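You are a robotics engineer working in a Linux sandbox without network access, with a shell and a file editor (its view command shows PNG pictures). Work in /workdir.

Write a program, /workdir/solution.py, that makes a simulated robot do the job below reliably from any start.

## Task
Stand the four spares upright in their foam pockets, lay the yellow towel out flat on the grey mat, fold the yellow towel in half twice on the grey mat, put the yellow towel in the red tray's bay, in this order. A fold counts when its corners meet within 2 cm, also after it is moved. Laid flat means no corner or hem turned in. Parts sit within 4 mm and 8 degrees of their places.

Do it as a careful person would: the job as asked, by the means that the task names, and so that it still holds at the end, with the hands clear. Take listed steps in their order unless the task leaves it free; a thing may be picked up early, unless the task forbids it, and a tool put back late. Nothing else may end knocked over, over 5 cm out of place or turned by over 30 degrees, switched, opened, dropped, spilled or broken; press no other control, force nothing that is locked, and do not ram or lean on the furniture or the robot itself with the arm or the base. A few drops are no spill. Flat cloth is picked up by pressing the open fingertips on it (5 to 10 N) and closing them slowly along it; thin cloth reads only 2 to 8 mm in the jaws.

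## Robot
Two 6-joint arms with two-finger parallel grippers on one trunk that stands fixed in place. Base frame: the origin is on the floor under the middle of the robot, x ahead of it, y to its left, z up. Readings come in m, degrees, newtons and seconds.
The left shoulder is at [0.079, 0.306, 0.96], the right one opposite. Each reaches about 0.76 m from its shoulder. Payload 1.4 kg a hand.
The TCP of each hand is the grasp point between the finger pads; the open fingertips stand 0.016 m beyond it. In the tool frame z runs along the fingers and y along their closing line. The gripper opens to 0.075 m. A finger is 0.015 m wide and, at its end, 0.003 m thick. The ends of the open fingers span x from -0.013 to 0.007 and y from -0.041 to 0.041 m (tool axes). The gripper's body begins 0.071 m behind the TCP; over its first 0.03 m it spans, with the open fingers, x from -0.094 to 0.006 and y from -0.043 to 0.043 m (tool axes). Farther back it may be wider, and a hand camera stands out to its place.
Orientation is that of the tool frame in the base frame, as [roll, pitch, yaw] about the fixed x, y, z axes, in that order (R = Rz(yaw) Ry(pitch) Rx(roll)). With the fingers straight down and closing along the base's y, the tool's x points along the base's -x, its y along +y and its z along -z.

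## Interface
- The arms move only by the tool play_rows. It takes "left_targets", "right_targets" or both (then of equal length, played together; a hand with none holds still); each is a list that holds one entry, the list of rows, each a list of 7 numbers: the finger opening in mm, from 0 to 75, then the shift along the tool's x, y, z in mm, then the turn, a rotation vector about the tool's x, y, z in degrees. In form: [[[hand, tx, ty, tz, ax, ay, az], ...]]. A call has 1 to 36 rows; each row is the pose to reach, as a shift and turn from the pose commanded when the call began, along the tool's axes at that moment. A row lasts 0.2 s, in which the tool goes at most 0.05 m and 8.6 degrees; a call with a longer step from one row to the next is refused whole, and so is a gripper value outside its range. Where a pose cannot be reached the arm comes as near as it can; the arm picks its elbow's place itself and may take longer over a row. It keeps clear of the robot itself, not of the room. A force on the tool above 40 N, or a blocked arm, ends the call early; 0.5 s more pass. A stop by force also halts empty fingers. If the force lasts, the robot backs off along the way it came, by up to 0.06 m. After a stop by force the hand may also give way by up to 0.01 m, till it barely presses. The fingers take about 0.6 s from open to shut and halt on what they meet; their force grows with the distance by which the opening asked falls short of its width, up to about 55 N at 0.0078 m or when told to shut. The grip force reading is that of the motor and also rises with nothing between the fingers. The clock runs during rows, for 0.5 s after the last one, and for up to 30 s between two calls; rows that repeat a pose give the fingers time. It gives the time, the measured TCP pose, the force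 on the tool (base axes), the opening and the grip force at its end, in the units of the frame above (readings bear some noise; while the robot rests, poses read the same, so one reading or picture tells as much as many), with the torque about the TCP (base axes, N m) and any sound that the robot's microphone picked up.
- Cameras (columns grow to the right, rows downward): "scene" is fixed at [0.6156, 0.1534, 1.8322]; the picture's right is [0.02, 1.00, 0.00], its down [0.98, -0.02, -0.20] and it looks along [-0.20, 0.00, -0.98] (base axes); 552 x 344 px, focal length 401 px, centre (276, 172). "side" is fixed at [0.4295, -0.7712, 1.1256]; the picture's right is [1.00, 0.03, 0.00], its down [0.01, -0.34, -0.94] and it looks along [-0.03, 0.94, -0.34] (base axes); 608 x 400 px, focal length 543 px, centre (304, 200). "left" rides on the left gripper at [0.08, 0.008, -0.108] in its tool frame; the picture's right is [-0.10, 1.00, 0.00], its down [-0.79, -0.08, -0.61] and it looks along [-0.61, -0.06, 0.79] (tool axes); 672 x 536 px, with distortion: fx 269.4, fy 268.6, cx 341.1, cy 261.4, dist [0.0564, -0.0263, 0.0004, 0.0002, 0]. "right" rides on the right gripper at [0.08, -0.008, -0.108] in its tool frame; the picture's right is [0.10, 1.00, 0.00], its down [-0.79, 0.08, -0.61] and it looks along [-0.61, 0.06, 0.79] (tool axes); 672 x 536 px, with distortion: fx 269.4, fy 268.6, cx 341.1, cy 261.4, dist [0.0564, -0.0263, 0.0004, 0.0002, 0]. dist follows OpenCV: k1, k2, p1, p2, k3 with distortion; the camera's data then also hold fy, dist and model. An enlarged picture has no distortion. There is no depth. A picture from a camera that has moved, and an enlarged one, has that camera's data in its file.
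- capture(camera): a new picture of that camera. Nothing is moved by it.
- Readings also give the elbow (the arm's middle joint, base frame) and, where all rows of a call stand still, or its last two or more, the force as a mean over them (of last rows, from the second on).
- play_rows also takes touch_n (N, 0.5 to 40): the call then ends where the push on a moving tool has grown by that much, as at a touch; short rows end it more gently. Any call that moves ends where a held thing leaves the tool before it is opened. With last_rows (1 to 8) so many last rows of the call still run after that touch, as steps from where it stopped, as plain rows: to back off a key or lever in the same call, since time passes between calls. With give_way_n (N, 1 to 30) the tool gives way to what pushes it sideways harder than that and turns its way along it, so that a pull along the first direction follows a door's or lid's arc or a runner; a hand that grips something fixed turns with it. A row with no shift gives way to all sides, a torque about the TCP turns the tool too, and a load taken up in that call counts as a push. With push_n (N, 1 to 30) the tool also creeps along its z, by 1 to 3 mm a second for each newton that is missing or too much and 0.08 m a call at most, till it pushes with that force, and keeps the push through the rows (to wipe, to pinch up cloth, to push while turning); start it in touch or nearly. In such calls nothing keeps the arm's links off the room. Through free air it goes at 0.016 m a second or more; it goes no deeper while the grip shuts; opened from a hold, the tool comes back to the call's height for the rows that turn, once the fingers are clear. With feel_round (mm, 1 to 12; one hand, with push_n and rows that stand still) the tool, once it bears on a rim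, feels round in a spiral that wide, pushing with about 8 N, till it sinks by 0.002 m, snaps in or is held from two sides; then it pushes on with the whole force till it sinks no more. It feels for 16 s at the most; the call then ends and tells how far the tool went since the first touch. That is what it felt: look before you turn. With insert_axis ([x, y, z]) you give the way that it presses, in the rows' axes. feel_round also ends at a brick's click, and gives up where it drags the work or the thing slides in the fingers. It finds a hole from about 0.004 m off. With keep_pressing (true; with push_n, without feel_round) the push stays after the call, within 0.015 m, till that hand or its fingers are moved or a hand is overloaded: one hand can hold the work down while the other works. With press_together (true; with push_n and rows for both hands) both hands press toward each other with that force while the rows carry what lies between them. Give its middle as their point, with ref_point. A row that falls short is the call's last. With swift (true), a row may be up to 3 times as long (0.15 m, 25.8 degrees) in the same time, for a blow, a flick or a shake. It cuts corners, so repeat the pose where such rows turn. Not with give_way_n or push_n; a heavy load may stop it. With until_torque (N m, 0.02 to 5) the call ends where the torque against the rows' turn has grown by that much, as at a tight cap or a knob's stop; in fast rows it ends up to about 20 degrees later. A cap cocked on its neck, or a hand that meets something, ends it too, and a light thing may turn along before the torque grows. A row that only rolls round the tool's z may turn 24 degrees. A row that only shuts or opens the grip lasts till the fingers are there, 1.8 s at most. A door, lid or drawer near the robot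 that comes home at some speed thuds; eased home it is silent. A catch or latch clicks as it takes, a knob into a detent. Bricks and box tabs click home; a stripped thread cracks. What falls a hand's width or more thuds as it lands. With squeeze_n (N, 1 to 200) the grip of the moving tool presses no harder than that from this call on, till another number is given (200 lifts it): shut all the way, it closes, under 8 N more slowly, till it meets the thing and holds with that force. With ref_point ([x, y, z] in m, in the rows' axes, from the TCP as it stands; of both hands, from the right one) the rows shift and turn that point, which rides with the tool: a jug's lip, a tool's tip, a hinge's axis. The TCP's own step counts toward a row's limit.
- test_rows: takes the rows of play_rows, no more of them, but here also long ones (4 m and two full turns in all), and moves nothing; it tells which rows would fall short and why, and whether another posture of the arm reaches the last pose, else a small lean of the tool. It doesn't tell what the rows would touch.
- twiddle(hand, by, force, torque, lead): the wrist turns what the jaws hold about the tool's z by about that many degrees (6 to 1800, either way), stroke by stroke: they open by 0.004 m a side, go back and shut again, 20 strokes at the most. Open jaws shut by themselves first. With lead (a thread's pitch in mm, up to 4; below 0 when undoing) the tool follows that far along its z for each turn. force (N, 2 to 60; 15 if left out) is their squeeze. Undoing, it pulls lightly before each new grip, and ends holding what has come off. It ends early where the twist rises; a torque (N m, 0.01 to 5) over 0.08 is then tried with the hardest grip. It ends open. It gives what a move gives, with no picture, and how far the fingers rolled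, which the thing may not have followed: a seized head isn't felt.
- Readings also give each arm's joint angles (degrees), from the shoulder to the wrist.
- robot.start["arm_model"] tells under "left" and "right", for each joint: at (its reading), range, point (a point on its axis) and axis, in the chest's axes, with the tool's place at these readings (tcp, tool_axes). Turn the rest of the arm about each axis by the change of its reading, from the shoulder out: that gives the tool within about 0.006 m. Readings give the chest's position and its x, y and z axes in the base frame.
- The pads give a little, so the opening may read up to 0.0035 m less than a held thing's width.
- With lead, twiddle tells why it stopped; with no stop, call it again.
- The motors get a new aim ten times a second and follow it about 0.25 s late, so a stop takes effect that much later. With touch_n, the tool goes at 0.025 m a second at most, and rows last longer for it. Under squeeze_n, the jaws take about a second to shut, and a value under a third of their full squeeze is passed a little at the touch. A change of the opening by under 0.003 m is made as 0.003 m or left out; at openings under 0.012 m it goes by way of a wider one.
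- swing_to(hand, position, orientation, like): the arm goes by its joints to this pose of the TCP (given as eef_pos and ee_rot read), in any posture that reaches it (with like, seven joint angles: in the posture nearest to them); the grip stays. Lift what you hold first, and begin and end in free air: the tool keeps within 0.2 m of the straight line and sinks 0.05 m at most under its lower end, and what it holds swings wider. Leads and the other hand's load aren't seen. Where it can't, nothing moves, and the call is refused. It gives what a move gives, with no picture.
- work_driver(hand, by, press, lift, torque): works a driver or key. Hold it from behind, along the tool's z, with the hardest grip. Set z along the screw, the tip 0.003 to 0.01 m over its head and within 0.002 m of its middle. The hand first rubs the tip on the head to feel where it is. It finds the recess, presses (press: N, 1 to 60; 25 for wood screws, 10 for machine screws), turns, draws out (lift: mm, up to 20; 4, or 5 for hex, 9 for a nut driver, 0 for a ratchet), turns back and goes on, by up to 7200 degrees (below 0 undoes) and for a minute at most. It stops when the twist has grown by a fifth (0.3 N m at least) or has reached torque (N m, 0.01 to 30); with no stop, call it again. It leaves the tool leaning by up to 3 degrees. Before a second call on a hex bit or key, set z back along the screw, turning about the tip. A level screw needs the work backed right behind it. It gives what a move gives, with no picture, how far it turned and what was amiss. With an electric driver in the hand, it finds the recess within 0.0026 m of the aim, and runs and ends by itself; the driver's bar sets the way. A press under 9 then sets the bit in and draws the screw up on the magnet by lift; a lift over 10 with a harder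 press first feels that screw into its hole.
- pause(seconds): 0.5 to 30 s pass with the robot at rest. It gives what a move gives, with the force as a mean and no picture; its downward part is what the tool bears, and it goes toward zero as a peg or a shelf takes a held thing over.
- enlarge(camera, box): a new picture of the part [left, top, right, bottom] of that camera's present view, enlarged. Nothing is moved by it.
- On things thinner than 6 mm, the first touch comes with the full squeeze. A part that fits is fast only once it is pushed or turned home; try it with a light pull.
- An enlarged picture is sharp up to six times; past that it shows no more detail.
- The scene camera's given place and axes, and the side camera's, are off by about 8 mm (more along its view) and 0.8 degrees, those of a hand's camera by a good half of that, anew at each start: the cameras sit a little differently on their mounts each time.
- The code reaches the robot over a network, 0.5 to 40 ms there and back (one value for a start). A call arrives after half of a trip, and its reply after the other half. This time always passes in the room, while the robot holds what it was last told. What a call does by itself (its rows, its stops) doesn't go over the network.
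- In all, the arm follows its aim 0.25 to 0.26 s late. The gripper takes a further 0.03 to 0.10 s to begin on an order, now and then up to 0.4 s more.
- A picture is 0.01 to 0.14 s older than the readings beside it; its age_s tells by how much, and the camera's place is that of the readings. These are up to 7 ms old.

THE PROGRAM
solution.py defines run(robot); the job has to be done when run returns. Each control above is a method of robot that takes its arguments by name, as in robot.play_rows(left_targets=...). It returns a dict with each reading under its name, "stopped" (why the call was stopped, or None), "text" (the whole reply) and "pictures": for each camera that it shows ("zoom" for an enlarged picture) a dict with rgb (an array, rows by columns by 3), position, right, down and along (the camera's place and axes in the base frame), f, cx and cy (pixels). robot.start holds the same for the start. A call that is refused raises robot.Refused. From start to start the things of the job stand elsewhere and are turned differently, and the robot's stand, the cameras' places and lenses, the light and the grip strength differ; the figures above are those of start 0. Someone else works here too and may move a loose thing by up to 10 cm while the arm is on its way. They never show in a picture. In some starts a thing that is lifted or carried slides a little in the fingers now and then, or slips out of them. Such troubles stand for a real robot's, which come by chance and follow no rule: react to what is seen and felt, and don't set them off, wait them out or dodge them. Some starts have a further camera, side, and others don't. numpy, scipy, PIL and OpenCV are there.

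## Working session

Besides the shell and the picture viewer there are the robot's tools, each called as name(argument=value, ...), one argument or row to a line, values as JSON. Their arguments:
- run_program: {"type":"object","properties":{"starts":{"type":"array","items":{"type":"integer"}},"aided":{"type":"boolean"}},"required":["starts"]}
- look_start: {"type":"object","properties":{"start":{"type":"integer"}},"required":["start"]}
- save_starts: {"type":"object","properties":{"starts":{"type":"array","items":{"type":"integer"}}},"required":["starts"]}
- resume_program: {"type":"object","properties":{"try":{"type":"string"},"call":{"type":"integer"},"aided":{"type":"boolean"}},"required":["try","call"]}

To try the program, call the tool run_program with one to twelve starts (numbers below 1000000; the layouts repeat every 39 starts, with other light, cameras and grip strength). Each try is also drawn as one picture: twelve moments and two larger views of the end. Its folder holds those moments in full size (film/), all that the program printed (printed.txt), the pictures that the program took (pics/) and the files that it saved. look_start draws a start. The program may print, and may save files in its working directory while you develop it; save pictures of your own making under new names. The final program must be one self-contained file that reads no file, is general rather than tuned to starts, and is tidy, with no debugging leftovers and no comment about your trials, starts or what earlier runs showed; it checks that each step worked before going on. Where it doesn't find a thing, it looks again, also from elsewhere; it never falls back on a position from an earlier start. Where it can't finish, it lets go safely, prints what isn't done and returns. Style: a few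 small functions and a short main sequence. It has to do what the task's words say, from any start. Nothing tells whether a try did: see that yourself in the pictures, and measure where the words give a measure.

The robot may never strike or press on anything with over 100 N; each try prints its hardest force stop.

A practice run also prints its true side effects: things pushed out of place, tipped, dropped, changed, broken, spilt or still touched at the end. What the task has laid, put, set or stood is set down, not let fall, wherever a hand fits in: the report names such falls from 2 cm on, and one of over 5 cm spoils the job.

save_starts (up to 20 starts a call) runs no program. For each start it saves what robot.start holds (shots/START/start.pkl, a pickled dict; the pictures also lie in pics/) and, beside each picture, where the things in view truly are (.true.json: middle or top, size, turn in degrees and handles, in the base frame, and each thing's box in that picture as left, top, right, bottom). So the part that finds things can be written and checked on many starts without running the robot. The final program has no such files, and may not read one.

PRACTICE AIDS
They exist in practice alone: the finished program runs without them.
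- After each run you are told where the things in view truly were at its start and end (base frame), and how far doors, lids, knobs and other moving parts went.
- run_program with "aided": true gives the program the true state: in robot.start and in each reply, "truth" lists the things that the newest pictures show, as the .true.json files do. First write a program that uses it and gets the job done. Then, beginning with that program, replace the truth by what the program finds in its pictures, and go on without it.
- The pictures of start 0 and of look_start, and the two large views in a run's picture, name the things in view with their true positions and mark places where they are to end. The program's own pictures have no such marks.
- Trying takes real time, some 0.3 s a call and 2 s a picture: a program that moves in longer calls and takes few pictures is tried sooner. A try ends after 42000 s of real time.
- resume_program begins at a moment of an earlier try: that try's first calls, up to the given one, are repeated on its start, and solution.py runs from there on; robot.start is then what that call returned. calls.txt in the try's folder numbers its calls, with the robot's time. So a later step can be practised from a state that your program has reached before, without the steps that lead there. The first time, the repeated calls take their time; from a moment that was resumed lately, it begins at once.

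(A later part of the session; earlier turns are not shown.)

```bash
cd /workdir; cat src/i_cloth.py src/j_towel.py
```

```text
# ---------------------------------------------------------------- taking cloth

INSET = 0.014           # how far from a corner its hem is pinched
PRESS, PUSH = 7.0, 3.0  # newtons, down on the cloth and along it


def leaning(R, toward, lean):
    """A hand that is turned so that its fingers point this much more toward a level direction."""
    return turn(np.cross(toward, Z) * lean) @ R


class Pinch:
    """A way to take a hem: one finger on the mat outside it, the other pressing on the cloth, tab beyond it.

    The hand's camera is to point to the side of camera if it can. In a steady pinch the hand follows the
    closing, so that the pressing finger keeps its place; on several layers it also leans over as it closes,
    so that the other finger stays on the mat and gets under them all. With a shove, the pressing finger
    first draws the hem that far inward, to make room for the other."""

    def __init__(self, rig, hand, hem, inward, camera=None, layers=1, tab=0.024, steady=False, shove=0.0, cost=0.0):
        arm, gap = rig.arm[hand], 0.007 if steady else 0.011
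        self.hand, self.layers, self.tab, self.steady, self.shove, self.cost = hand, layers, tab, steady, shove, np.inf
        self.inward, self.thickness = unit(at_height(inward, 0)), layers * LAYER + 0.001 * (layers > 1)
        self.hem = at_height(hem + shove * self.inward, rig.terrain.at(hem + 0.01 * self.inward))
        self.scoop = 0.44 * (layers > 1)
        camera, ways = arm.base - self.hem if camera is None else camera, []
        for closing in (self.inward, -self.inward):
            wrong_side = hand_down(closing)[:, 0] @ camera < 0
            for pitch, lean in itertools.product(np.arange(-5, 6) * 0.14, (0, 0.1, 0.2, -0.1)[:4 - (layers > 1)]):
                price = cost + abs(pitch) + 3 * abs(lean) + wrong_side
                ways.append((price, closing, pitch, lean + np.arctan2(self.thickness, tab + gap)))
        for price, self.closing, self.pitch, self.lean in sorted(ways, key=first):
            self.opening = (tab + gap) / np.cos(self.lean)
            (p, R), body = self.pose(), hand_points(round(self.opening, 3))
            room = min(rig.terrain.gaps(placed(pose, body), 0.005).min() for pose in ((p, R), self.landing()))
            if room > -0.006 and arm.reaches((p, R)) and arm.reaches((p + 0.02 * (self.inward + Z), R), 0.06):
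                self.cost = price
                break

    def pose(self, width=1.0):
        """The hand's pose when the fingers have closed to this width."""
        width = np.clip(width, max(0.006, self.thickness), self.opening) if self.steady else self.opening
        lean = max(self.lean, min(np.arcsin(self.thickness / width), self.scoop))
        drop = np.sin(lean) * width / 2
        up = max(drop, self.thickness - drop) + abs(np.sin(self.pitch)) * 0.008
        return (self.hem + self.inward * (self.tab - np.cos(lean) * width / 2) + up * Z,
                leaning(hand_down(self.closing, self.pitch), self.inward, lean))

    def landing(self):
        """The pose in which the hand comes down; for a shove, that is on the pressing finger alone."""
        change = -self.shove * np.r_[self.inward, 25 * np.cross(self.inward, Z)]
        return shifted(self.pose(), change, self.hem + self.tab * self.inward + self.thickness * Z)

    def check(self, view):
        """Makes sure by the hand's view that the towel is still there; a steady pinch takes its hem from it."""
        steps = np.arange(-0.025, 0.025, 0.0005)
        line = self.hem + LAYER * Z + np.outer(steps - self.shove, self.inward)
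        yellow = view.classes_at(view.project(line)) == YELLOW
        note("   hem", round(steps[yellow.argmax()] * 1000, 1), yellow.mean().round(2))  #dbg
        if not yellow.any() or self.steady and yellow.all():
            raise Trouble("the towel is not where it was seen")
        if self.steady and abs(steps[yellow.argmax()]) < 0.012:
            self.hem = self.hem + steps[yellow.argmax()] * self.inward


def hem_pinch(rig, hand, corner, edge, **options):
    """The pinch of one of a corner's edges, close to the corner."""
    inward = corner.inward - edge * (corner.inward @ edge)
    return Pinch(rig, hand, corner.point + INSET * edge, inward, **options)


def corner_pinch(rig, hand, corner):
    """The easiest way for this hand to take the corner."""
    ways = [Pinch(rig, hand, corner.point, corner.inward, tab=0.03)]
    if ways[0].cost > 0.3:
        ways += [hem_pinch(rig, hand, corner, edge, cost=0.15) for edge in corner.edges]
    return min(ways, key=lambda pinch: pinch.cost)


def holds_cloth(arm, layers=1):
    """Whether the fingers are shut on that many layers, which give by 0.02 mm for each newton."""
    return arm.opening == 0 and arm.width + 2e-5 * arm.squeeze > {1: 0.002, 2: 0.00415, 4: 0.0081}[layers]


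def check_hold(rig, hands):
    if not all(holds_cloth(rig.arm[hand]) for hand in hands):
        raise Trouble("the towel is not in the fingers")


def shove_hem(rig, pinch):
    """Draws the hem inward with the pressing finger, and sets the other one down outside it."""
    rig.move({pinch.hand: pinch.landing()}, forces={pinch.hand: -0.5 * PRESS * Z})
    rig.move({pinch.hand: pinch.pose()}, step=0.003, forces={pinch.hand: PUSH * pinch.inward - 0.5 * PRESS * Z})
    pinch.hem = pinch.hem + pinch.inward * (pinch.inward @ (rig.arm[pinch.hand].pose[0] - pinch.pose()[0]))
    rig.look(pinch.hand); glance(rig, "shoved")  #dbg


def close_on_cloth(rig, pinches):
    """Presses the open fingers down and closes them slowly, with a push for the finger that rubs on the mat."""
    steps = int((max(pinch.opening for pinch in pinches) - 0.014) / 0.004) + 1
    press = np.r_[0.5, 0.85, 0.9, 0.9, np.linspace(0.9, 1.1, steps + 4)] * PRESS
    push = np.r_[0, 0, 0, 0, [PUSH] * (steps + 4)]
    paths, openings, forces = {}, {}, {}
    for pinch in pinches:
        arm = rig.arm[pinch.hand]
        lower = min(0, (arm.pose[0] - pinch.pose()[0])[2]) - 0.0015
        widths = np.r_[[pinch.opening] * 4, np.linspace(pinch.opening, 0.014, steps + 1), 0, 0, 0]
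        paths[pinch.hand] = [arm.true.solve(raised(pinch.pose(w), lower), arm.q, arm.true.safe) for w in widths]
        openings[pinch.hand] = widths
        forces[pinch.hand] = np.outer(push * (pinch.layers > 1), pinch.inward) - np.outer(press, Z)
    rig.play(paths, openings, forces)
    rig.grip(list(paths), 0.0, squeeze_n=200)


def undo(rig, *pinches):
    """Opens pinches the way they were closed, so that the cloth lies down where it is, and lifts the hands."""
    rig.move({pinch.hand: raised(pinch.pose(0), 0.005) for pinch in pinches}, step=0.012)
    glance(rig, "placed")  #dbg
    paths, openings = {}, {}
    for pinch in pinches:
        arm, openings[pinch.hand] = rig.arm[pinch.hand], np.linspace(0.014, pinch.opening + 0.004, 8)
        paths[pinch.hand] = [arm.true.solve(raised(pinch.pose(width), 0.005), arm.q, arm.true.safe)
                             for width in openings[pinch.hand]]
    rig.play(paths, openings)
    rig.lift(list(paths), 0.055, step=0.02)


def reach_for(rig, pinches):
    """Brings the open fingers down on the hems, and makes sure that nothing holds them up on the way."""
    def above(height):
        return {pinch.hand: raised(pinch.landing(), height) for pinch in pinches}

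    for pinch in pinches:
        rig.arm[pinch.hand].opening = pinch.opening
        note("pinch", pinch.hand, rel(rig, pinch.hem), pinch.inward, round(pinch.cost, 2), pinch.steady, pinch.tab, "pitch", round(np.degrees(pinch.pitch)), "lean", round(np.degrees(pinch.lean)))  #dbg
    rig.travel(above(0.06), squeeze_n=200)
    for pinch in pinches:
        pinch.check(rig.look(pinch.hand))
    for height, step, tolerance in ((0.016, 0.02, 0.012), (0.0, 0.007, 0.018)):
        rig.move(above(height), step)
        if height:
            rig.settle(above(height), 0.006)
        if any(norm(rig.arm[hand].pose[0] - goal[0]) > tolerance for hand, goal in above(height).items()):
            rig.lift(list(above(0)), 0.04)
            raise Trouble("the hand did not get to the towel's hem")


def take(rig, *pinches):
    """Carries out pinches and lifts the cloth a little."""
    if any(pinch.cost == np.inf for pinch in pinches):
        raise Trouble("the towel's hem cannot be reached")
    reach_for(rig, pinches)
    try:
        if pinches[0].shove:
            shove_hem(rig, pinches[0])
        close_on_cloth(rig, pinches)
        if pinches[0].steady: glance(rig, "closed")  #dbg
        lifted = {p.hand: (rig.arm[p.hand].pose[0] + 0.03 * Z + 0.012 * p.inward, p.pose(0)[1]) for p in pinches}
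        rig.move(lifted, step=0.015)
        note("   held", [(rig.arm[p.hand].width, rig.arm[p.hand].squeeze) for p in pinches])  #dbg
        if not all(holds_cloth(rig.arm[pinch.hand], pinch.layers) for pinch in pinches):
            raise Trouble("the pinch missed the towel or one of its layers")
    except Trouble:
        undo(rig, *pinches)
        raise


def carry(rig, ways, step=0.03):
    rig.move(ways, step)
    check_hold(rig, ways)


def let_go(rig, outward):
    """Opens the hands by and by as they go up and outward, so that the ends that they held lie down."""
    rig.grip(list(outward), max(rig.arm[hand].width for hand in outward) + 0.013)
    ways, away = {}, ((0.004, 0.007), (0.008, 0.016), (0.016, 0.035), (0.016, 0.06))
    for hand, direction in outward.items():
        p, R = rig.arm[hand].pose[0], rig.arm[hand].aim[1]
        back = unit(Z + max(0.0, direction @ R[:, 2] / R[2, 2]) * direction)
        ways[hand] = [(p + out * direction + up * back, R) for out, up in away]
    rig.move({hand: way[0] for hand, way in ways.items()}, step=0.015)
    rig.move({hand: way[1:] for hand, way in ways.items()}, step=0.015, opening=0.03)


def put_down(rig):
    """Lowers whatever part of the towel is still held onto the middle of the mat, and lets go."""
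    holding = [hand for hand in HANDS if holds_cloth(rig.arm[hand])]
    for hand in holding[:1]:
        rig.grip([OTHER[hand]], 0.03)
        rig.park([OTHER[hand]])
        (p, R), middle = rig.arm[hand].pose, work_centre(rig) - 0.03 * X
        rig.move({hand: [(at_height(p, max(p[2], TABLE + 0.3)), R), (middle - 0.08 * SIDE[hand] * Y + 0.42 * Z, R),
                         (middle + 0.12 * SIDE[hand] * Y + 0.025 * Z, R)]})
        rig.missed.append(at_height(rig.arm[hand].pose[0] + 0.01 * SIDE[hand] * Y, TABLE))
        let_go(rig, {hand: SIDE[hand] * Y})


def work_centre(rig):
    """Where the towel is to lie: on the mat, near the robot, clear of the tray and, if there is room, of the board."""
    bench = rig.bench
    near, right = max(0.30, bench.mat.corners()[:, 0].min() + 0.02), bench.tray.corners()[:, 1].max()
    room = bench.board.corners()[:, 1].min() - 0.012 - TOWEL_SIZE[1] - right
    gap = np.clip(room, 0.027, 0.055) if room > 0.01 else 0.045
    return np.array([near + TOWEL_SIZE[0] / 2, right + gap + TOWEL_SIZE[1] / 2, TABLE])


def see_towel(rig, free=HANDS, near=None):
    """Parks the free hands and finds the towel's outline, in a view that holds all of it."""
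    rig.park(free)
    view = rig.overview(work_centre(rig) - 0.03 * X, 0.27)
    outline = Outline(view, near=near) if np.mean(view.classes == YELLOW) > 0.01 else None
    if not outline or not view.holds(view.project(outline.points), 3).all():
        outline = Outline(rig.overview(Outline(rig.overview(work_centre(rig), 0.55)).box().centre, 0.27), near=near)
    report(rig, outline)  #dbg
    return outline


# ---------------------------------------------------------------- spreading the towel

DIAGONAL = norm(TOWEL_SIZE)
APART = 0.26  # the least distance at which the hands work together


def try_pinches(rig, corner, *pinches):
    rig.missed.append(corner.point)
    take(rig, *pinches)
    rig.missed.clear()


def loose_corners(box):
    """Where the folds of this program leave the towel's corners, as signs along the axes of its box."""
    return [(1, 1), (1, -1)] if box.size.max() > 0.3 else [(np.sign(box.size[1] - box.size[0]), 1)]


def take_any_corner(rig, outline):
    """Takes the crisp, loose corner that juts out most and has been missed least; returns the hand."""
    box = outline.box()
    folded = 0.86 * np.prod(box.size) < outline.area < 0.65 * np.prod(TOWEL_SIZE)

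    def rank(corner):
        closed = folded and tuple(np.sign(box.local(corner.point)[:2])) not in loose_corners(box)
        return misses(rig, corner.point), closed, corner.flaw + 20 * outline.bulk(corner.point)

    for corner in sorted(outline.corners()[:8], key=rank):
        pinch = min((corner_pinch(rig, hand, corner) for hand in HANDS), key=lambda way: way.cost)
        if pinch.cost < np.inf:
            try_pinches(rig, corner, pinch)
            return pinch.hand
    raise Trouble("no corner of the towel can be reached")


def take_second_corner(rig, holder, choose, outline=None, near=None):
    """While one hand holds the towel, the other takes the corner that choose finds; tells whether it did."""
    for _ in range(2):
        corner = choose(outline or see_towel(rig, [OTHER[holder]], near))
        if not corner or norm((corner.point - rig.arm[holder].pose[0])[:2]) < APART:
            break
        try:
            take(rig, corner_pinch(rig, OTHER[holder], corner))
            return True
        except Trouble as trouble:
            note("TROUBLE", trouble)  #dbg
            check_hold(rig, [holder])
            outline = None
    note("TROUBLE no second corner")  #dbg
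    return False


def take_lowest_corner(rig, holder):
    """Hangs the towel from one hand, trails its lowest corner on the mat, and takes that with the other."""
    arm, way = rig.arm[holder], unit({"left": [0.15, 0.31, 0], "right": [0.22, -0.26, 0]}[holder])
    start = work_centre(rig) - 0.09 * X - 0.14 * SIDE[holder] * Y
    start[1] += SIDE[holder] * max(0.0, norm((start - arm.base)[:2]) - 0.62) * 1.2
    R = hand_down(way * SIDE[holder])

    def lowest(outline):
        return min(outline.corners(), key=lambda corner: corner.point @ way + 0.015 * min(corner.flaw, 4))

    rig.park([OTHER[holder]])
    for length in (DIAGONAL, 0.37):
        rise = [(at_height(arm.pose[0], max(arm.pose[0][2], TABLE + 0.15)), arm.aim[1]),
                (at_height(work_centre(rig), TABLE + 0.35), R), (start + (length + 0.015) * Z, R)]
        carry(rig, {holder: rise}, step=0.04)
        trail = ((0.08, 0.04), (0.2, 0.13), (0.36, 0.31))
        carry(rig, {holder: [(start + ahead * way + (length - down) * Z, R) for ahead, down in trail]})
        outline = see_towel(rig, [], start)
        note("trail", round(length, 2), round((arm.pose[0] - lowest(outline).point) @ way, 3), round(lowest(outline).flaw, 1))  #dbg
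        if (arm.pose[0] - lowest(outline).point) @ way > APART:
            break
    return take_second_corner(rig, holder, lowest, outline, start)


def long_hem(outline, end):
    """The corner whose long hem runs to this end of the towel's diagonal, with that hem's exposure."""
    found = []
    for corner in outline.corners():
        line = at_height(end - corner.point, 0)
        edge = max(corner.edges, key=lambda e: e @ line)
        if corner.flaw < 3.5 and 0.26 < norm(line) < 0.41 and edge @ unit(line) > 0.86 and line[0] > 0.07:
            found.append((outline.exposure(corner, edge), corner))
    note("hems", end, [(round(float(s), 2), c.point[:2].round(3).tolist()) for s, c in found])  #dbg
    return max(found, key=first, default=(0.7, None))


def take_upper_flap(rig, line):
    """Lays down the towel that hangs by its diagonal, and changes one grip for the corner of the upper flap.

    Returns the hand that kept its grip, and whether the other has the corner."""
    line.lay(0.2, 0.055, lean=0.35)
    outline = see_towel(rig, [])
    holder = max(HANDS, key=lambda hand: long_hem(outline, rig.arm[hand].pose[0])[0])
    rig.grip([OTHER[holder]], 0.03)
    return holder, take_second_corner(rig, holder, lambda seen: long_hem(seen, rig.arm[holder].pose[0])[1])


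def take_long_side(rig, outline):
    """Takes both ends of a long side if the towel lies nearly open; tells whether it did."""
    corners, pairs = outline.corners() if outline.area > 0.65 * np.prod(TOWEL_SIZE) else [], []
    for a, b in itertools.permutations(corners, 2):
        line = a.point - b.point
        if line[1] > 0.15 and -0.07 < norm(line) - TOWEL_SIZE[1] < 0.02 and misses(rig, a.point) < 2:
            along = {"left": max(a.edges, key=lambda e: -e @ line), "right": max(b.edges, key=lambda e: e @ line)}
            if min(-along["left"] @ unit(line), along["right"] @ unit(line)) > 0.88:
                pinches = [hem_pinch(rig, hand, corner, along[hand], camera=-along[hand])
                           for hand, corner in zip(HANDS, (a, b))]
                pairs.append((a.flaw + b.flaw + 3 * sum(pinch.cost for pinch in pinches), a, pinches))
    cost, corner, pinches = min(pairs, key=first, default=(np.inf, None, None))
    if cost < 12:
        try_pinches(rig, corner, *pinches)
    return cost < 12


class Line:
    """The towel hanging from both hands, pulled taut between them."""

    def __init__(self, rig):
        self.rig, self.centre = rig, work_centre(rig) - TOWEL_SIZE[0] / 2 * X
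        line = rig.arm["left"].pose[0] - rig.arm["right"].pose[0]
        square = turn(Z * (np.pi / 2 - bearing(line)))
        closings = {hand: unit(at_height(square @ rig.arm[hand].aim[1][:, 1], 0)) for hand in HANDS}
        self.turns = {hand: hand_down(c[0] * X if abs(c[0]) > 0.42 else c) for hand, c in closings.items()}
        self.span, top = max(0.22, norm(line) - 0.02), TOWEL_SIZE[0] + 0.02
        rising = {hand: (at_height(arm.pose[0], max(arm.pose[0][2], TABLE + 0.12)), arm.aim[1])
                  for hand, arm in rig.arm.items()}
        carry(rig, {hand: [rising[hand], self.pose(hand, -0.02, top)] for hand in HANDS})
        while self.span < DIAGONAL and self.gap() > self.span - 0.011:
            self.span += 0.022
            carry(rig, {hand: self.pose(hand, -0.02, top) for hand in HANDS})
        note("stretch", round(self.span, 3), round(self.gap(), 3), [np.degrees(bearing(R[:, 1])).round() for R in self.turns.values()])  #dbg
        self.span = self.gap() - 0.003

    def gap(self):
        return norm(self.rig.arm["left"].pose[0] - self.rig.arm["right"].pose[0])

    def pose(self, hand, ahead, height, lean=0.0):
        place = self.centre + [ahead, SIDE[hand] * self.span / 2, height]
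        return place, turn(-SIDE[hand] * lean * X) @ self.turns[hand]

    def lay(self, depth, end_height, lean=0.0):
        """Draws the hands away from the robot and down, so that cloth of this depth settles behind them."""
        way = [(-0.05, depth + 0.02), (0.01, depth - 0.015), (0.55 * depth, 0.48 * depth),
               (depth - 0.02, 0.022 + end_height, lean), (depth, end_height, lean)]
        carry(self.rig, {hand: [self.pose(hand, *point) for point in way] for hand in HANDS})


def find_long_side(rig, outline):
    """Takes the towel and changes grips until the hands hold a long side; returns its line."""
    chosen = take_long_side(rig, outline)
    holder, failures = "left" if chosen else take_any_corner(rig, outline), 0
    for _ in range(6):
        line = (chosen or take_lowest_corner(rig, holder)) and Line(rig)
        if line and line.span > 0.374:
            holder, chosen = take_upper_flap(rig, line)
            line = chosen and Line(rig)
        if line and (0.285 if chosen else 0.325) < line.span <= 0.374:
            return line
        chosen, failures = False, failures + (not line)
        if failures == 2:
            break
        if line:
            rig.grip([holder], 0.03)
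            holder = OTHER[holder]
    raise Trouble("no long side of the towel was found")


def spread_towel(rig, outline):
    """Hangs the towel up by a long side and lays it out on the mat."""
    find_long_side(rig, outline).lay(TOWEL_SIZE[0] - 0.02, 0.008)
    let_go(rig, {hand: X for hand in HANDS})


def lies_flat(outline):
    """Whether the towel shows as its full rectangle, with four crisp corners and square to the robot."""
    box, corners = outline.box(), outline.corners()[:4]
    missing = max(min(norm(corner.point - point) for corner in corners) for point in box.corners())
    note("flat?", box.size, round(np.degrees(box.yaw), 1), round(outline.area / np.prod(TOWEL_SIZE), 3), round(missing, 4), [round(float(c.flaw), 1) for c in corners], box.centre)  #dbg
    return (outline.area > 0.98 * np.prod(TOWEL_SIZE) and missing < 0.014 and corners[-1].flaw < 1.7
            and abs(box.yaw) < 0.14 and np.abs(box.size - TOWEL_SIZE - 0.006).max() < 0.014)
```

```bash
cd /workdir; cat src/k_folds.py; cat dev/dbg_helpers.py; cat dev/ed.py; cat dev/lib.py; cat dev/ctx.sh; ls dev; ls runs/031
```

```text
# ---------------------------------------------------------------- folding and stowing

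# A fold's way: its length, its points as shares of that along and up, and the hand's last lean and height.
FIRST_FOLD = 0.235, ((0.2, 0.5), (0.5, 0.48), (0.78, 0.3), (0.93, 0.15)), 0.5, 0.011
SECOND_FOLD = 0.33, ((0.2, 0.3), (0.5, 0.5), (0.75, 0.38), (0.93, 0.14)), 0.95, 0.019
STRIP, BUNDLE = (0.141, 0.381), (0.144, 0.194)


def lay_over(rig, goals, across, fold):
    """Carries the held cloth across in an arch and lets go of it at the goals.

    The fingers come to point back along the cloth, so that its hem is not bent up."""
    ways, ends, (reach, points, lean, height) = {}, {}, fold
    for hand, (b, R) in goals.items():
        a = b - max(reach, (b - rig.arm[hand].pose[0]) @ across) * across
        arch = [(a + (b - a) * along + reach * up * Z, leaning(R, -across, lean * min(1, 1.4 * along)))
                for along, up in points]
        ways[hand] = [pose for pose in arch if (pose[0] - rig.arm[hand].pose[0]) @ across > 0]
        ends[hand] = b + height * Z, leaning(R, -across, lean)
    carry(rig, ways, step=0.025)
    glance(rig, "arched")  #dbg
    for hand in goals:
        rig.look(hand)
    carry(rig, ends, step=0.01)
    rig.settle(ends, 0.004)
    glance(rig, "placed"); note("   lean", [np.degrees(np.arcsin(-rig.arm[h].pose[1][:, 2] @ across)).round() for h in ends])  #dbg
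    let_go(rig, {hand: across for hand in ends})
    glance(rig, "let go")  #dbg


def fold_away(rig, outline):
    """Lifts the near long side, draws the towel toward the robot, and lays that side on the far one."""
    ahead, left, _ = outline.box().axes.T
    near = {hand: outline.tip(SIDE[hand] * left - ahead) for hand in HANDS}
    pinches = [Pinch(rig, hand, outline.nearest(near[hand] - INSET * SIDE[hand] * left), ahead, SIDE[hand] * left,
                     tab=tab, steady=True) for hand, tab in zip(HANDS, (0.0195, 0.0155))]
    take(rig, *pinches)
    span = norm(rig.arm["left"].pose[0] - rig.arm["right"].pose[0])
    drawn = np.array([max(0.24, rig.bench.mat.corners()[:, 0].min() - 0.045), work_centre(rig)[1], TABLE + 0.14])
    turns = {pinch.hand: hand_down(X * np.sign(pinch.closing[0])) for pinch in pinches}
    carry(rig, {hand: [(drawn + [out, SIDE[hand] * span / 2, 0], turns[hand]) for out in (0.07, 0)] for hand in HANDS},
          step=0.025)
    outline, goals = Outline(rig.overview(work_centre(rig) - 0.08 * X, 0.24)), {}
    glance(rig, "drawn")  #dbg
    ends = {hand: outline.tip(SIDE[hand] * Y + 1.5 * X) for hand in HANDS}
    if abs(norm(ends["left"] - ends["right"]) - TOWEL_SIZE[1] - 0.006) > 0.02:
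        raise Trouble("the towel's far corners are not in view")
    left = unit(ends["left"] - ends["right"])
    ahead, middle = np.cross(left, Z), at_height((ends["left"] + ends["right"]) / 2, TABLE)
    for hand, short in zip(HANDS, (-0.004, 0.0115)):
        goal = middle + (SIDE[hand] * (span / 2 + 0.002) + 0.005) * left - short * ahead
        goals[hand] = goal, turn(Z * bearing(ahead)) @ turns[hand]
        note("FOLD", hand, "start", rel(rig, near[hand]), "end", rel(rig, ends[hand]), "b", rel(rig, goal), "w", rig.arm[hand].width)  #dbg
    lay_over(rig, goals, ahead, FIRST_FOLD)
    return list(ends.values())


def fold_across(rig, outline):
    """Folds the right end of the strip onto the left one; a little short, as carrying draws the upper layers on."""
    ahead, left, _ = outline.box().axes.T
    start, end = (outline.nearest(outline.tip(ahead + side * left) - 0.062 * ahead) for side in (-1, 1))
    ways = (Pinch(rig, "left", start, left, layers=2, tab=0.03, steady=True, shove=shove) for shove in (0, 0.016))
    pinch = min(ways, key=lambda way: way.cost + 40 * way.shove)
    take(rig, pinch)
    goal = at_height(end, TABLE) - 0.02 * left + 0.004 * ahead
    note("FOLD left start", rel(rig, start), "end", rel(rig, end), "b", rel(rig, goal), "w", rig.arm["left"].width, "shove", pinch.shove)  #dbg
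    lay_over(rig, {"left": (goal, hand_down(pinch.closing))}, left, SECOND_FOLD)
    return [outline.tip(ahead + left)]


def turn_bundle(rig, outline):
    """Presses on the folded towel and slides it round, so that the right hand reaches its loose corners."""
    box, bench = outline.box(), rig.bench
    goal = Rect([max(0.27, bench.mat.corners()[:, 0].min() + 0.015) + BUNDLE[1] / 2,
                 bench.tray.corners()[:, 1].max() + 0.04 + BUNDLE[0] / 2, TABLE], bench.bay.yaw + np.pi / 2, BUNDLE)
    diagonal = unit([*box.size, 0])
    hold = np.r_[box.size / 2, 4 * LAYER] - 0.0615 * diagonal, hand_down(diagonal)
    way = [compose((at_height(box.centre + (goal.centre - box.centre) * shift, TABLE - 0.002),
                    turn(Z * (box.yaw + (goal.yaw - box.yaw) * twist))), hold)
           for shift, twist in ((0, 0), (0.25, 0), (0.5, 0.4), (0.75, 0.8), (1, 1))]
    rig.travel({"left": raised(way[0], 0.045)}, opening=0.075)
    rig.move({"left": way[0]}, step=0.012)
    rig.move({"left": way[1:]}, step=0.018, forces={"left": -4 * Z})
    rig.lift(["left"], 0.05, step=0.02)


def stow(rig, outline):
    """Takes the folded towel by its four loose corners, hangs it over the bay and lays it in."""
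    box, bay = outline.box(), rig.bench.bay
    ahead, left, _ = box.axes.T
    hem = outline.nearest(outline.tip(left - ahead) - 0.028 * left)
    pinch = Pinch(rig, "right", hem, ahead, -left, layers=4, tab=0.04, steady=True)
    take(rig, pinch)
    length = at_height(box.point(box.size[0] / 2, 0) - pinch.pose(0)[0], 0)

    def arc(*points):
        p, R = pinch.pose(0)
        return {"right": [(p + along * length + up * norm(length) * Z, R) for along, up in points]}

    carry(rig, arc((0.2, 0.36), (0.45, 0.8), (0.55, 1.38)), step=0.025)
    spin = turn(Z * (bay.yaw - box.yaw))
    pinch.hem = bay.point(0.008, 0) + spin @ at_height(pinch.hem - box.centre, 0)
    pinch.inward, pinch.closing, length = spin @ pinch.inward, spin @ pinch.closing, spin @ length
    carry(rig, arc((0.95, 1.38)), step=0.025)
    carry(rig, arc((0.95, 1.05), (0.85, 0.88), (0.5, 0.58), (0.1, 0.24), (0, 0.12)), step=0.02)
    pinch.scoop = 0.78
    undo(rig, pinch)
    glance(rig, "left")  #dbg


# ---------------------------------------------------------------- logging during development
def to_bench(rig,P):
    M=np.array(rig.truth['grey mat']['top']); return rig.bench.mat.centre+(np.array(P)-M)@rig.bench.mat.axes.T
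def report(rig,o):
    b=o.box(); s=f"box {(b.size*1000).round()} at {((b.centre-rig.bench.mat.centre)[:2]*1000).round()} yaw {np.degrees(b.yaw):.1f} area {o.area/np.prod(TOWEL_SIZE):.3f}"
    t=getattr(rig,'truth',{}).get('yellow towel')
    if t:
        C=to_bench(rig,t['own_corners']); s+=f" TRUE {np.round((C-rig.bench.mat.centre)*1000).astype(int).tolist()} open {t['lies_open']} d01,12,23,30,02,13={[round(1000*norm((C[i]-C[j])[:2])) for i,j in ((0,1),(1,2),(2,3),(3,0),(0,2),(1,3))]}"
    note('TOWEL',rig.kept,rig.t,s)
def rel(rig,p): return np.round((p-rig.bench.mat.centre)*1000).astype(int).tolist()
def glance(rig,tag):
    if not hasattr(rig,'truth'): return
    rig.call('enlarge',camera='scene',box=[0,0,*rig.scene['rgb'].shape[1::-1]])
    t=rig.truth.get('yellow towel')
    if t: note('GLANCE',tag,rig.t,rel(rig,to_bench(rig,t['own_corners'])),{h:(rel(rig,a.pose[0]),a.width) for h,a in rig.arm.items() if a.opening==0})
TN={'crimp box':'crimp box','flux jar':'flux jar','solder reel':'small solder reel','capacitor':'white run capacitor'}
def tell(rig,tag,spare=None):
    for s in [spare] if spare else rig.spares:
        t=getattr(rig,'truth',{}).get(TN[s.name]); line=f"{tag} {s.name} t={rig.t} "
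        if s.pose: line+=f"at {s.pose[0].round(3)} tilt {np.degrees(tilt(s.pose[1][:,2])):.1f} seat {((s.pose[0]-s.seat(rig.bench.foam.pose)[0])*1000).round(1)} {s.seated}"
        else: line+='NOT FOUND'
        if t and 'grey mat' in rig.truth:
            c=to_bench(rig,t['centre']); line+=f" | true tilt {t['tilt']} foot {t['foot_top_z'][0]}"
            line+=f" err {((s.pose[0]+s.pose[1][:,2]*(.003 if s.name=='capacitor' else 0)-c)*1000).round(1)}" if s.pose else f" at {c}"
        note('SPARE',line)
def trial_report(move,foam,toe,way,before,n):
    s,a=move.spare,move.arm; off,R=compose(inverse(s.seat(foam)),s.pose); w=move.target[1]@unit(toe); t=getattr(move.rig,'truth',{}).get(TN[s.name],{})
    note('TRIAL',s.name.split()[-1],'ok' if s.is_sunk(foam) else 'BAD',f"true {t.get('foot_top_z',[0])[0]} {t.get('tilt')} sq {s.squeeze} dirtool {np.degrees(bearing(a.pose[1].T@w)):.0f} dirout {np.degrees((bearing(w)-bearing(a.pose[0]-a.base)+np.pi)%(2*np.pi)-np.pi):.0f} n {n} dz {1000*(a.pose[0]-way[-1][0])[2]:.1f} off {(off*1000).round(1)} tilt {np.degrees(tilt(R[:,2])):.1f} yaw {np.degrees(np.arcsin(R[0,1])):.1f} slip {np.degrees(norm(angle_of(before[1].T@move.grasp[1])[:2])):.1f}")
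def inspect(rig,last,outline):
    t=getattr(rig,'truth',{}).get('yellow towel')
    if t and last in (fold_away,fold_across,turn_bundle,stow):
        C=to_bench(rig,t['own_corners']); D=[norm((a-b)[:2]) for a,b in itertools.combinations(C,2)]
        note('SPREAD',last.__name__,rig.kept,[round(1000*d) for d in sorted(D)][:2 if max(D)>.15 else 6],{})
def measured(rig,corner,layers,seen,points):
    t=getattr(rig,'truth',{}).get('yellow towel'); true=None
    if t:
        C=sorted(to_bench(rig,t['own_corners']),key=lambda p:norm(p-corner))[:layers]; true=round(1000*max(norm((a-b)[:2]) for a in C for b in C))
    note('MISFIT',rig.kept,layers,'true',true,'seen',round(1000*seen),'with covered',round(1000*max(norm((p-q)[:2]) for p in points for q in points)),rel(rig,np.array(points)))
def sub(f,a,b):
    f='/workdir/'+(f if '/' in f else __import__('glob').glob(f'/workdir/src/{f}_*.py')[0][9:]); s=open(f).read(); assert s.count(a)==1,(f,s.count(a),a); open(f,'w').write(s.replace(a,b))
def cut(f,a,z,b):
    """Replaces from a up to (not including) z."""
    f='/workdir/'+(f if '/' in f else __import__('glob').glob(f'/workdir/src/{f}_*.py')[0][9:]); s=open(f).read(); assert s.count(a)==1,(f,s.count(a),a); i=s.index(a); j=s.index(z,i+1) if z else len(s); open(f,'w').write(s[:i]+b+s[j:])
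import sys,glob,json,re,pickle; sys.path[:0]=['/workdir/dev','/workdir']
for _f in sorted(glob.glob(__import__('os').environ.get('SRC','/workdir/src')+'/[a-z]_*.py')): exec(compile(open(_f).read(),_f,'exec'))
from mont import mont
from vis0 import load,truth
np.set_printoptions(precision=4,suppress=True,linewidth=200)
def note(*a): pass
PAL={GREY:(128,128,128),DARK:(30,30,30),WHITE:(255,255,255),WOOD:(130,180,220),RED:(0,0,255),PALE:(150,200,120),YELLOW:(0,220,255),GREEN:(0,160,0),BLUE:(255,60,0),NAVY:(120,40,0),AMBER:(0,130,255)}
def paint(v):
    im=np.zeros(v.rgb.shape,np.uint8)
    for k,c in PAL.items(): im[v.classes==k]=c
    return im
def bgr(v): return v.rgb[...,::-1].astype(np.uint8).copy()
def dots(im,uv,c=(255,0,255),r=1,s=1):
    for u in np.asarray(uv).reshape(-1,2): cv2.circle(im,(int(((u[0]+.5)*s-.5)*16),int(((u[1]+.5)*s-.5)*16)),int(16*r),c,-1,cv2.LINE_AA,4)
    return im
class Obj: pass
def old_grey(f,B):
    d=f.rsplit('/',1)[0]; tag=f.split('_')[-1][:-4]
    if tag=='near': tag=glob.glob(f"{d}/v{int(f.split('/v')[-1][:3])-1:03d}_*")[0].split('_')[-1][:-4]
    k=pickle.load(open(sorted(glob.glob(f'{d}/v*_{tag}.pkl'))[0],'rb')); return View(k['picture'],k['pose']).find_grey(B.mat.centre,0.42)
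def kept(f):
    k=pickle.load(open(f,'rb')); B=Bench.__new__(Bench); B.eye=k['bench']['eye']
    for n in ('mat','tray','board'): setattr(B,n,Rect(*k['bench'][n]))
    v=View(k['picture'],k['pose']); v.classify(k['grey'] if 'grey' in k else old_grey(f,B))
    return k,B,v
def gain(im): return np.clip(im*min(3,230/np.percentile(im,99)),0,255).astype(np.uint8)
def own_corners(k,B):
    M=np.array(k['truth']['grey mat']['top']); return B.mat.centre+(np.array(k['truth']['yellow towel']['own_corners'])-M)@B.mat.axes.T
# usage: ctx.sh run pattern before after
sed -E 's/np.float64//g; s/, /,/g; s/ +/ /g; s/ dq=.*//' runs/$1/log.txt | grep -v -E "^ (look)" | grep -E -B$3 -A$4 "$2" | cut -c1-175
__pycache__
aid.py
an1.py
an2.py
an3.py
an4.py
an5.py
build.py
bundle.py
cases.py
cls.py
corner.py
crop.py
ctx.sh
dbg_helpers.py
ed.py
exp_stow.py
fake.py
fl.sh
fl2.py
head.py
kin.py
lg.sh
lib.py
mot.py
names.py
old_towel.py
poses.pkl
show.py
src_012
src_013
src_015
src_017
src_018
src_021
src_023
src_025
src_026
src_027
src_028
src_031
t1.py
t10.py
t11.py
t12.py
t13.py
t14.py
t15.py
t16.py
t17.py
t18.py
t19.py
t2.py
t20.py
t21.py
t22.py
t23.py
t24.py
t25.py
t26.py
t27.py
t28.py
t29.py
t3.py
t30.py
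t31.py
t32.py
t33.py
t34.py
t35.py
t36.py
t37.py
t38.py
t39.py
t4.py
t40.py
t41.py
t42.py
t43.py
t44.py
t45.py
t46.py
t47.py
t48.py
t49.py
t5.py
t50.py
t51.py
t52.py
t53.py
t54.py
t55.py
t56.py
t57.py
t58.py
t59.py
t6.py
t60.py
t61.py
t62.py
t7.py
t8.py
t9.py
top.py
vis0.py
zoomv.pyls: cannot access 'runs/031': No such file or directory
```

```bash
cd /workdir; ls runs | tail -30; ls runs/031* | head -40; df -h /workdir | tail -1
```

```text
027_start48
027_start49
027_start52
027_start53
027_start58
027_start61
030_start11
030_start14
030_start15
030_start18
030_start20
030_start23
030_start24
030_start25
030_start46
030_start52
030_start61
030_start8
031_start26
031_start27
031_start28
031_start29
031_start30
031_start31
031_start32
031_start33
031_start34
031_start35
031_start36
031_start37
runs/031_start26:
calls.txt
film
film.png
log.txt
pics
printed.txt
solution.py

runs/031_start27:
calls.txt
film
film.png
log.txt
pics
printed.txt
solution.py
v001_left.pkl
v002_right.pkl
v003_left.pkl
v004_right.pkl
v005_left.pkl
v006_right.pkl
v007_zoom.pkl
v008_zoom.pkl
v009_zoom.pkl
v010_zoom.pkl
v011_zoom.pkl
v012_zoom.pkl
v013_zoom.pkl
v014_zoom.pkl
v015_zoom.pkl
v016_zoom.pkl
v017_left.pkl
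v018_near.pkl
v019_left.pkl
v020_near.pkl
v021_left.pkl
v022_near.pkl
v023_left.pkl
/dev/vda        252G   19G   63G  23% /
```

```bash
cd /workdir; cat runs/031_start26/log.txt | cut -c1-220; cat runs/031_start26/printed.txt; cat runs/031_start26/calls.txt | cut -c1-300 | head; echo; cat runs/031_start31/log.txt | cut -c1-220
```

```text
STOP 2.2 stopped in row 8 (left hand): the arm was blocked (forearm on something outside); the commanded pose is now the measured one []
   grip 3.3 [(0.04, 0.0), (0.04, 0.0)] None
STOP 4.7 stopped in row 4 (left hand): the arm was blocked (forearm on something outside); the commanded pose is now the measured one []
Giving up: a move was stopped
Not done: not all four spares stand in their pockets.
Not done: the towel does not lie folded in the bay.
1 2.2 s play_rows
2 3.3 s play_rows
3 4.7 s play_rows

STOP 2.9 stopped in row 12 (left hand): the arm was blocked; the commanded pose is now the measured one []
   grip 3.8 [(0.04, 0.2), (0.04, 0.0)] None
STOP 4.9 stopped in row 3 (left hand): the arm was blocked; the commanded pose is now the measured one []
```

```bash
cd /workdir; sed -E 's/np.float64//g; s/, /,/g; s/ +/ /g' runs/031_start28/log.txt | cut -c1-200 | awk 'NR>=1 && NR<=140'
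```

```text
 t=4.5 left p=[0.11313014 0.50108956 0.98356326] e=[0.7 2.2 3.6] r=[ 1. -0.4 -0.3] tilt=1 F=[ 0.4 1.7 -2.4] w=0.075 g=0.0 dq=[ 0. -0.5 -0.5 -0.1 -0.1 -0.3]
 t=4.5 right p=[ 0.2708 -0.3547 0.9827] e=[-1.8 1.8 2.7] r=[-0.3 -0.4 -0.2] tilt=1 F=[3.5 0.2 1.8] w=0.075 g=0.0 dq=[ 0.4 -0.9 0.2 0.2 0.2 0.6]
 t=10.7 left p=[0.4673 0.3144 0.9353] e=[11.2 0.6 0.3] r=[-0.2 -2.4 0.2] tilt=2 F=[-6.8 0.5 -2.6] w=0.075 g=0.1 dq=[-0.2 0.1 -0.7 -1.9 -0.2 0. ]
 t=10.7 right p=[ 0.4576 -0.0068 0.9369] e=[ 1.6 -0.6 1.9] r=[ 0.4 -0.2 -0.1] tilt=14 F=[-5.1 -5. -1.8] w=0.075 g=0.0 dq=[-0.3 -0.2 -0.1 -0.1 -0.3 -0.1]
 look left 255 d [14. -3.9 -9.9] [-2.3 5.2 -1.8] sd [0.8 0.6 0.4]
 view 1 left
 look right 246 d [10.4 -5.1 -0.4] [ 0.5 -0.4 -0.4] sd [0.6 0.5 0.6]
 view 2 right
 t=13.1 left p=[0.5051 0.3041 0.8645] e=[-1. 0.3 -0.5] r=[-0.1 0.2 -0.4] tilt=0 F=[-0.5 -0.7 1.8] w=0.075 g=0.0 dq=[-0. 0.1 0. 0.1 -0.1 -0.4]
 t=13.1 right p=[0.5077 0.0071 0.869 ] e=[1.7 3.4 4.1] r=[ 0.5 -0.8 0.5] tilt=14 F=[-2.4 -2.2 -0.2] w=0.075 g=0.1 dq=[ 0.2 0.1 -1. 0. -0.1 -0.3]
 look left 148 d [0.1 1. 2.5] [0. 0. 0.5] sd [1.3 1.1 0.7]
 view 3 left
 look right 177 d [6.2 2.3 1.7] [-0.1 0.1 -0.3] sd [0.6 0.4 0.7]
 view 4 right
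 t=15.2 left p=[0.4768 0.3049 0.8446] e=[ 0.7 1.1 -0.4] r=[0.3 0. 0.4] tilt=0 F=[ 5.4 0.1 -0.3] w=0.075 g=0.0 dq=[-0.1 0.2 -0.2 0. 0.3 0.4]
 t=15.2 right p=[0.4749 0.0028 0.8426] e=[-1.1 -1. -2.3] r=[-0.2 0.6 -0.7] tilt=7 F=[1.6 0.4 1. ] w=0.075 g=0.0 dq=[-0.1 0.3 -0. 0.3 -0.1 0.7]
 look left 143 d [ 1. -2.6 -0.7] [ 0.2 0.2 -0.1] sd [1.3 0.8 0.5]
 view 5 left
 look right 166 d [-0.1 1.8 -0.2] [-0.2 0. 0.4] sd [0.4 0.3 0.5]
 view 6 right
FINGERS left [ 6.2 0.6 -6.5]
FINGERS right [-5.3 2.9 -0.5]
 t=20.4 left p=[0.1125 0.5133 0.9823] e=[ 0. -0.3 2.3] r=[ 0.5 0. -1.5] tilt=1 F=[0.8 2.7 1.1] w=0.075 g=0.2 dq=[ 0.3 -0.6 -0.1 0.2 0.1 -1.1]
 t=20.4 right p=[ 0.2725 -0.3561 0.9818] e=[-0.1 0.4 1.8] r=[-0.5 -0.2 0.6] tilt=1 F=[2.1 0. 0.5] w=0.075 g=0.0 dq=[ 0.5 -0.4 -0.1 0.2 0.5 -0. ]
 view 7 zoom
 view 8 zoom
survey foam [-0.5 -0.6 -0. ] 0.98
 view 9 zoom
 view 10 zoom
 find crimp box [0.6584 0.3959 0.7604] [(0,1.95),(37,1.19),(17,1.25),(90,0.89),(90,0.13),(81,1.38),(99,1.42),(179,1.27)]
 view 11 zoom
 view 12 zoom
 find flux jar [0.6433 0.4901 0.761 ] [(1,1.58),(1,1.57),(1,1.58),(90,0.15),(90,-1.04),(62,0.31),(112,-1.05),(180,-0.55)]
 view 13 zoom
 view 14 zoom
 find solder reel [0.3985 0.4055 0.7613] [(0,1.52),(19,1.38),(18,1.33),(90,0.71),(114,0.81)]
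 view 15 zoom
 view 16 zoom
 find capacitor [0.4636 0.4002 0.7685] [(0,1.68),(1,1.66),(0,1.6),(90,0.22),(90,0.04),(80,0.3),(103,0.3),(180,0.83)]
SPARE survey crimp box t=20.4 at [0.658 0.396 0.759] tilt 0.2 seat [259.4 571.1 1.9] False
SPARE survey flux jar t=20.4 at [0.644 0.49 0.76 ] tilt 1.1 seat [245.9 607.1 2.1] False
SPARE survey solder reel t=20.4 at [0.398 0.407 0.76 ] tilt 0.4 seat [ 0.2 470.1 2.4] False
SPARE survey capacitor t=20.4 at [0.463 0.401 0.768] tilt 0.5 seat [ 64.7 630.1 2.1] False
plan crimp box left stand price 0.81 tries 0 pick tilt 23 place tilt 23 open 0.020 [0.3912 0.0238 0.751 ] [0. 0. 1.]
 t=30.8 left p=[0.6629 0.3922 0.8038] e=[ 3.9 -3.8 -2. ] r=[-0. -0.6 -0.6] tilt=23 F=[-6.7 -0.4 -0.8] w=0.048 g=0.0 dq=[ 0.4 0.4 -0.3 -0.8 -0.2 -0.1]
 look left 1 d [0. 0. 0.] [-0. 0. -0.] sd [3.1 2.5 2.3]
 view 17 left
 view 18 near
 find crimp box [0.6578 0.3956 0.7589] [(0,-0.08),(0,0.41),(44,0.79),(50,0.63),(90,0.78),(90,0.23),(103,0.7),(79,0.04),(180,0.21)]
TROUBLE 30.8 the crimp box is not where it was seen
 t=37.3 left p=[0.1144 0.5133 0.9826] e=[ 1.9 -0.3 2.6] r=[ 0.5 0.1 -0.1] tilt=1 F=[1.1 3.4 1.5] w=0.048 g=0.1 dq=[ 0.6 -0.5 -0.2 0.2 0.1 0.5]
 view 19 zoom
 view 20 zoom
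survey foam [-0.5 -0.6 -0. ] 0.98
 view 21 zoom
 view 22 zoom
 find crimp box [0.6589 0.3949 0.7586] [(0,1.98),(8,1.68),(17,1.24),(90,1.2),(90,0.84),(81,1.4),(99,1.43),(179,1.31)]
 view 23 zoom
 find flux jar [0.6439 0.4896 0.7597] [(1,1.61),(1,1.63),(1,1.52),(90,0.18),(90,-1.08),(69,0.26),(112,-1.06),(180,-0.64)]
 view 24 zoom
 find solder reel [0.3979 0.4066 0.7604] [(0,1.48),(19,1.37),(21,1.21),(90,0.71),(119,0.78)]
 view 25 zoom
 find capacitor [0.4635 0.4006 0.7681] [(0,1.73),(1,1.78),(0,1.68),(90,0.22),(90,0.02),(91,0.2),(90,0.08),(179,0.85)]
SPARE survey crimp box t=37.3 at [0.658 0.396 0.759] tilt 0.2 seat [259.4 571. 2. ] False
SPARE survey flux jar t=37.3 at [0.644 0.489 0.761] tilt 1.3 seat [246. 606.8 3.2] False
SPARE survey solder reel t=37.3 at [0.398 0.407 0.761] tilt 0.3 seat [ 0.2 470. 2.5] False
SPARE survey capacitor t=37.3 at [0.464 0.401 0.768] tilt 0.5 seat [ 64.8 630. 2.3] False
plan crimp box left stand price 0.81 tries 0 pick tilt 23 place tilt 23 open 0.020 [0.3912 0.0238 0.751 ] [0. 0. 1.]
 t=45.7 left p=[0.6606 0.3939 0.81 ] e=[ 1.6 -2.1 4.1] r=[-0. -0.6 -0.4] tilt=23 F=[-7.3 -1. 0.6] w=0.048 g=0.0 dq=[ 0.2 -0.7 0.7 -0.5 -0.2 -0.2]
 look left 1 d [0. 0. 0.] [ 0. -0. 0.] sd [3.1 2.3 2.4]
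 view 26 left
 view 27 near
 find crimp box [0.6578 0.3955 0.759 ] [(0,0.08),(0,0.71),(39,1.12),(40,1.15),(90,0.87),(90,0.45),(108,0.8),(74,0.46),(180,0.19)]
SPARE approach crimp box t=45.7 at [0.675 0.395 0.774] tilt 40.0 seat [276.5 570.2 17.4] False
plan crimp box left stand price 1.04 tries 0 pick tilt 40 place tilt 0 open 0.020 [0.3912 0.0238 0.751 ] [0. 0. 1.]
 t=50.0 left p=[0.6702 0.3966 0.8238] e=[-0.2 -0.2 -1.5] r=[0. 0.3 0.1] tilt=40 F=[ 0.8 -1.3 1.6] w=0.048 g=0.0 dq=[ 0.1 0.3 -0.4 0.4 0.2 0.1]
 look left 7 d [0. 0. 0.] [ 0.2 -0.1 0.1] sd [1.9 1.9 1.7]
 view 28 left
 view 29 near
 find crimp box [0.6749 0.3947 0.7744] [(40,-0.07),(0,0.28),(8,-0.25),(11,0.19),(90,0.04),(90,-0.52),(63,0.06),(117,-0.85),(180,-0.45)]
TROUBLE 50.0 the crimp box is not where it was seen
 t=56.3 left p=[0.1108 0.511 0.9812] e=[-1.7 -2.6 1.2] r=[0.5 0. 0. ] tilt=0 F=[1.1 1.8 0.9] w=0.048 g=0.0 dq=[-0.3 -1. 0.6 -0. 0.1 -0.2]
 view 30 zoom
 view 31 zoom
survey foam [-0.5 -0.7 -0. ] 0.98
 view 32 zoom
 view 33 zoom
 find crimp box [0.658 0.3969 0.7604] [(0,1.96),(15,1.21),(8,1.68),(90,0.63),(90,0.19),(87,1.08),(87,1.21),(179,1.25)]
 view 34 zoom
 find flux jar [0.644 0.4893 0.7608] [(1,1.55),(1,1.6),(1,1.6),(90,0.19),(90,-1.05),(67,0.38),(108,-1.04),(180,-0.54)]
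 view 35 zoom
 find solder reel [0.3979 0.4065 0.7605] [(0,1.5),(0,1.49),(20,1.47),(90,0.71),(121,0.77)]
 view 36 zoom
 find capacitor [0.4635 0.4005 0.7683] [(0,1.68),(0,1.64),(1,1.76),(90,0.4),(90,0.34),(96,0.1),(87,0.01),(180,0.8)]
SPARE survey crimp box t=56.3 at [0.658 0.396 0.759] tilt 0.2 seat [259.4 571. 2. ] False
SPARE survey flux jar t=56.3 at [0.644 0.489 0.761] tilt 1.2 seat [245.9 606.6 3.5] False
SPARE survey solder reel t=56.3 at [0.398 0.407 0.76 ] tilt 0.4 seat [ 0.2 470.1 2.5] False
SPARE survey capacitor t=56.3 at [0.464 0.401 0.768] tilt 0.5 seat [ 64.8 630. 2.2] False
plan flux jar left stand price 0.85 tries 0 pick tilt 23 place tilt 23 open 0.020 [0.3912 0.0238 0.7517] [0. 0. 1.]
 t=65.2 left p=[0.657 0.4886 0.819 ] e=[11.7 0. 10.3] r=[ 0.6 -2.5 -0.4] tilt=26 F=[-7.5 -2.3 -1. ] w=0.0619 g=0.0 dq=[ 0.3 0.2 -2.1 -0.6 -0.3 -0. ]
 look left 0 d [0. 0. 0.] [0. 0. 0.] sd [4.6 4.4 4.4]
 view 37 left
 view 38 near
 find flux jar [0.644 0.4891 0.7611] [(1,-0.61),(0,-0.21),(26,-0.53),(43,-0.88),(90,-0.78),(90,-0.76),(58,-0.59),(122,-1.19),(180,-0.9)]
TROUBLE 65.2 the flux jar is not where it was seen
 t=71.4 left p=[0.1122 0.5146 0.9829] e=[-0.3 1. 2.9] r=[ 0.7 -0.1 -0.1] tilt=1 F=[0.7 3. 1.4] w=0.0619 g=0.1 dq=[-0.1 -0.5 -0.3 0.1 -0. -0.2]
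 view 39 zoom
 view 40 zoom
survey foam [-0.5 -0.6 -0. ] 0.98
 view 41 zoom
 find crimp box [0.6578 0.3955 0.759 ] [(0,1.99),(0,1.83),(16,1.26),(90,0.79),(90,1.27),(81,1.58),(99,1.46),(179,1.28)]
 view 42 zoom
 view 43 zoom
 find flux jar [0.6439 0.4898 0.761 ] [(1,1.6),(1,1.61),(1,1.6),(90,0.17),(90,-1.04),(68,0.31),(112,-1.02),(180,-0.59)]
 view 44 zoom
 find solder reel [0.3979 0.4066 0.7605] [(0,1.48),(1,1.5),(20,1.47),(90,0.71),(111,0.77)]
 view 45 zoom
 find capacitor [0.4635 0.4005 0.7682] [(0,1.78),(0,1.77),(0,1.64),(90,0.25),(90,-0.03),(97,0.36),(81,0.26),(179,0.78)]
SPARE survey crimp box t=71.4 at [0.658 0.395 0.759] tilt 0.2 seat [259.5 570.9 1.9] False
SPARE survey flux jar t=71.4 at [0.644 0.489 0.76 ] tilt 1.3 seat [246. 606.9 2.8] False
SPARE survey solder reel t=71.4 at [0.399 0.406 0.763] tilt 0.5 seat [ 0.9 469.4 5.2] False
SPARE survey capacitor t=71.4 at [0.463 0.401 0.768] tilt 0.5 seat [ 64.7 630.1 2.1] False
plan flux jar left stand price 0.84 tries 0 pick tilt 23 place tilt 23 open 0.020 [0.3912 0.0238 0.7517] [0. 0. 1.]
 t=80.6 left p=[0.649 0.4862 0.8102] e=[ 3.6 -2.8 2.2] r=[ 0.3 -1.1 -0.1] tilt=25 F=[-6.3 -2.7 0.4] w=0.0619 g=0.0 dq=[ 0.4 -1.4 2.5 -2.2 0.1 0.3]
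 look left 3 d [0. 0. 0.] [-0.1 -0.1 -0.1] sd [3.7 2.3 4.1]
 view 46 left
 view 47 near
 find flux jar [0.644 0.4894 0.7604] [(1,-0.59),(0,-0.01),(39,0.1),(43,0.33),(90,0.01),(90,-0.49),(83,0.2),(99,-0.63),(180,-0.6)]
TROUBLE 80.6 the flux jar is not where it was seen
 t=86.8 left p=[0.1117 0.5112 0.9839] e=[-0.8 -2.4 3.9] r=[ 0.3 0.1 -0.1] tilt=0 F=[1.4 2.1 1.5] w=0.0619 g=0.0 dq=[-0. -0.7 -0.2 0.7 0.1 -0.1]
 view 48 zoom
 view 49 zoom
survey foam [-0.5 -0.6 -0. ] 0.98
 view 50 zoom
 find crimp box [0.6579 0.3954 0.7589] [(0,1.98),(0,1.83),(25,1.06),(90,1.19),(90,0.81),(91,1.0),(90,0.1),(179,1.25)]
 view 51 zoom
 view 52 zoom
 find flux jar [0.6432 0.4899 0.761 ] [(1,1.59),(1,1.61),(1,1.63),(90,0.11),(90,-1.02),(66,0.28),(111,-1.1),(180,-0.47)]
 view 53 zoom
 find flux jar [0.3976 0.4509 0.761 ] [(0,0.08),(22,0.49),(23,0.25),(90,-0.39),(90,-0.87),(65,-0.26),(117,-0.97),(180,-1.08)]
```

```bash
cd /workdir; cat dev/cls.py; python dev/cls.py 4 420 031_start28:17,18,26,27,37,46 2>&1 | tail -3
```

```text
exec(open('/workdir/dev/lib.py').read())
cols,size=int(sys.argv[1]),int(sys.argv[2]); ims=[]
for spec in sys.argv[3:]:
    d,ids=spec.split(':')
    for n in ids.split(','):
        k,B,v=kept(glob.glob(f'/workdir/runs/{d}/v{int(n):03d}_*.pkl')[0])
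        for im in (bgr(v),paint(v)):
            im=cv2.resize(im,None,fx=size/im.shape[1],fy=size/im.shape[1],interpolation=cv2.INTER_AREA); cv2.putText(im,f"{d[-2:]}:{n}",(3,14),0,0.5,(0,0,255),1); ims.append(im)
        print(d,n,'grey',v.grey)
cv2.imwrite('/workdir/v/a.png',mont(ims,cols))
031_start28 27 grey [-0.0419  0.0379  5.1494]
031_start28 37 grey [-0.0419  0.0379  5.1494]
031_start28 46 grey [-0.0419  0.0379  5.1494]
```

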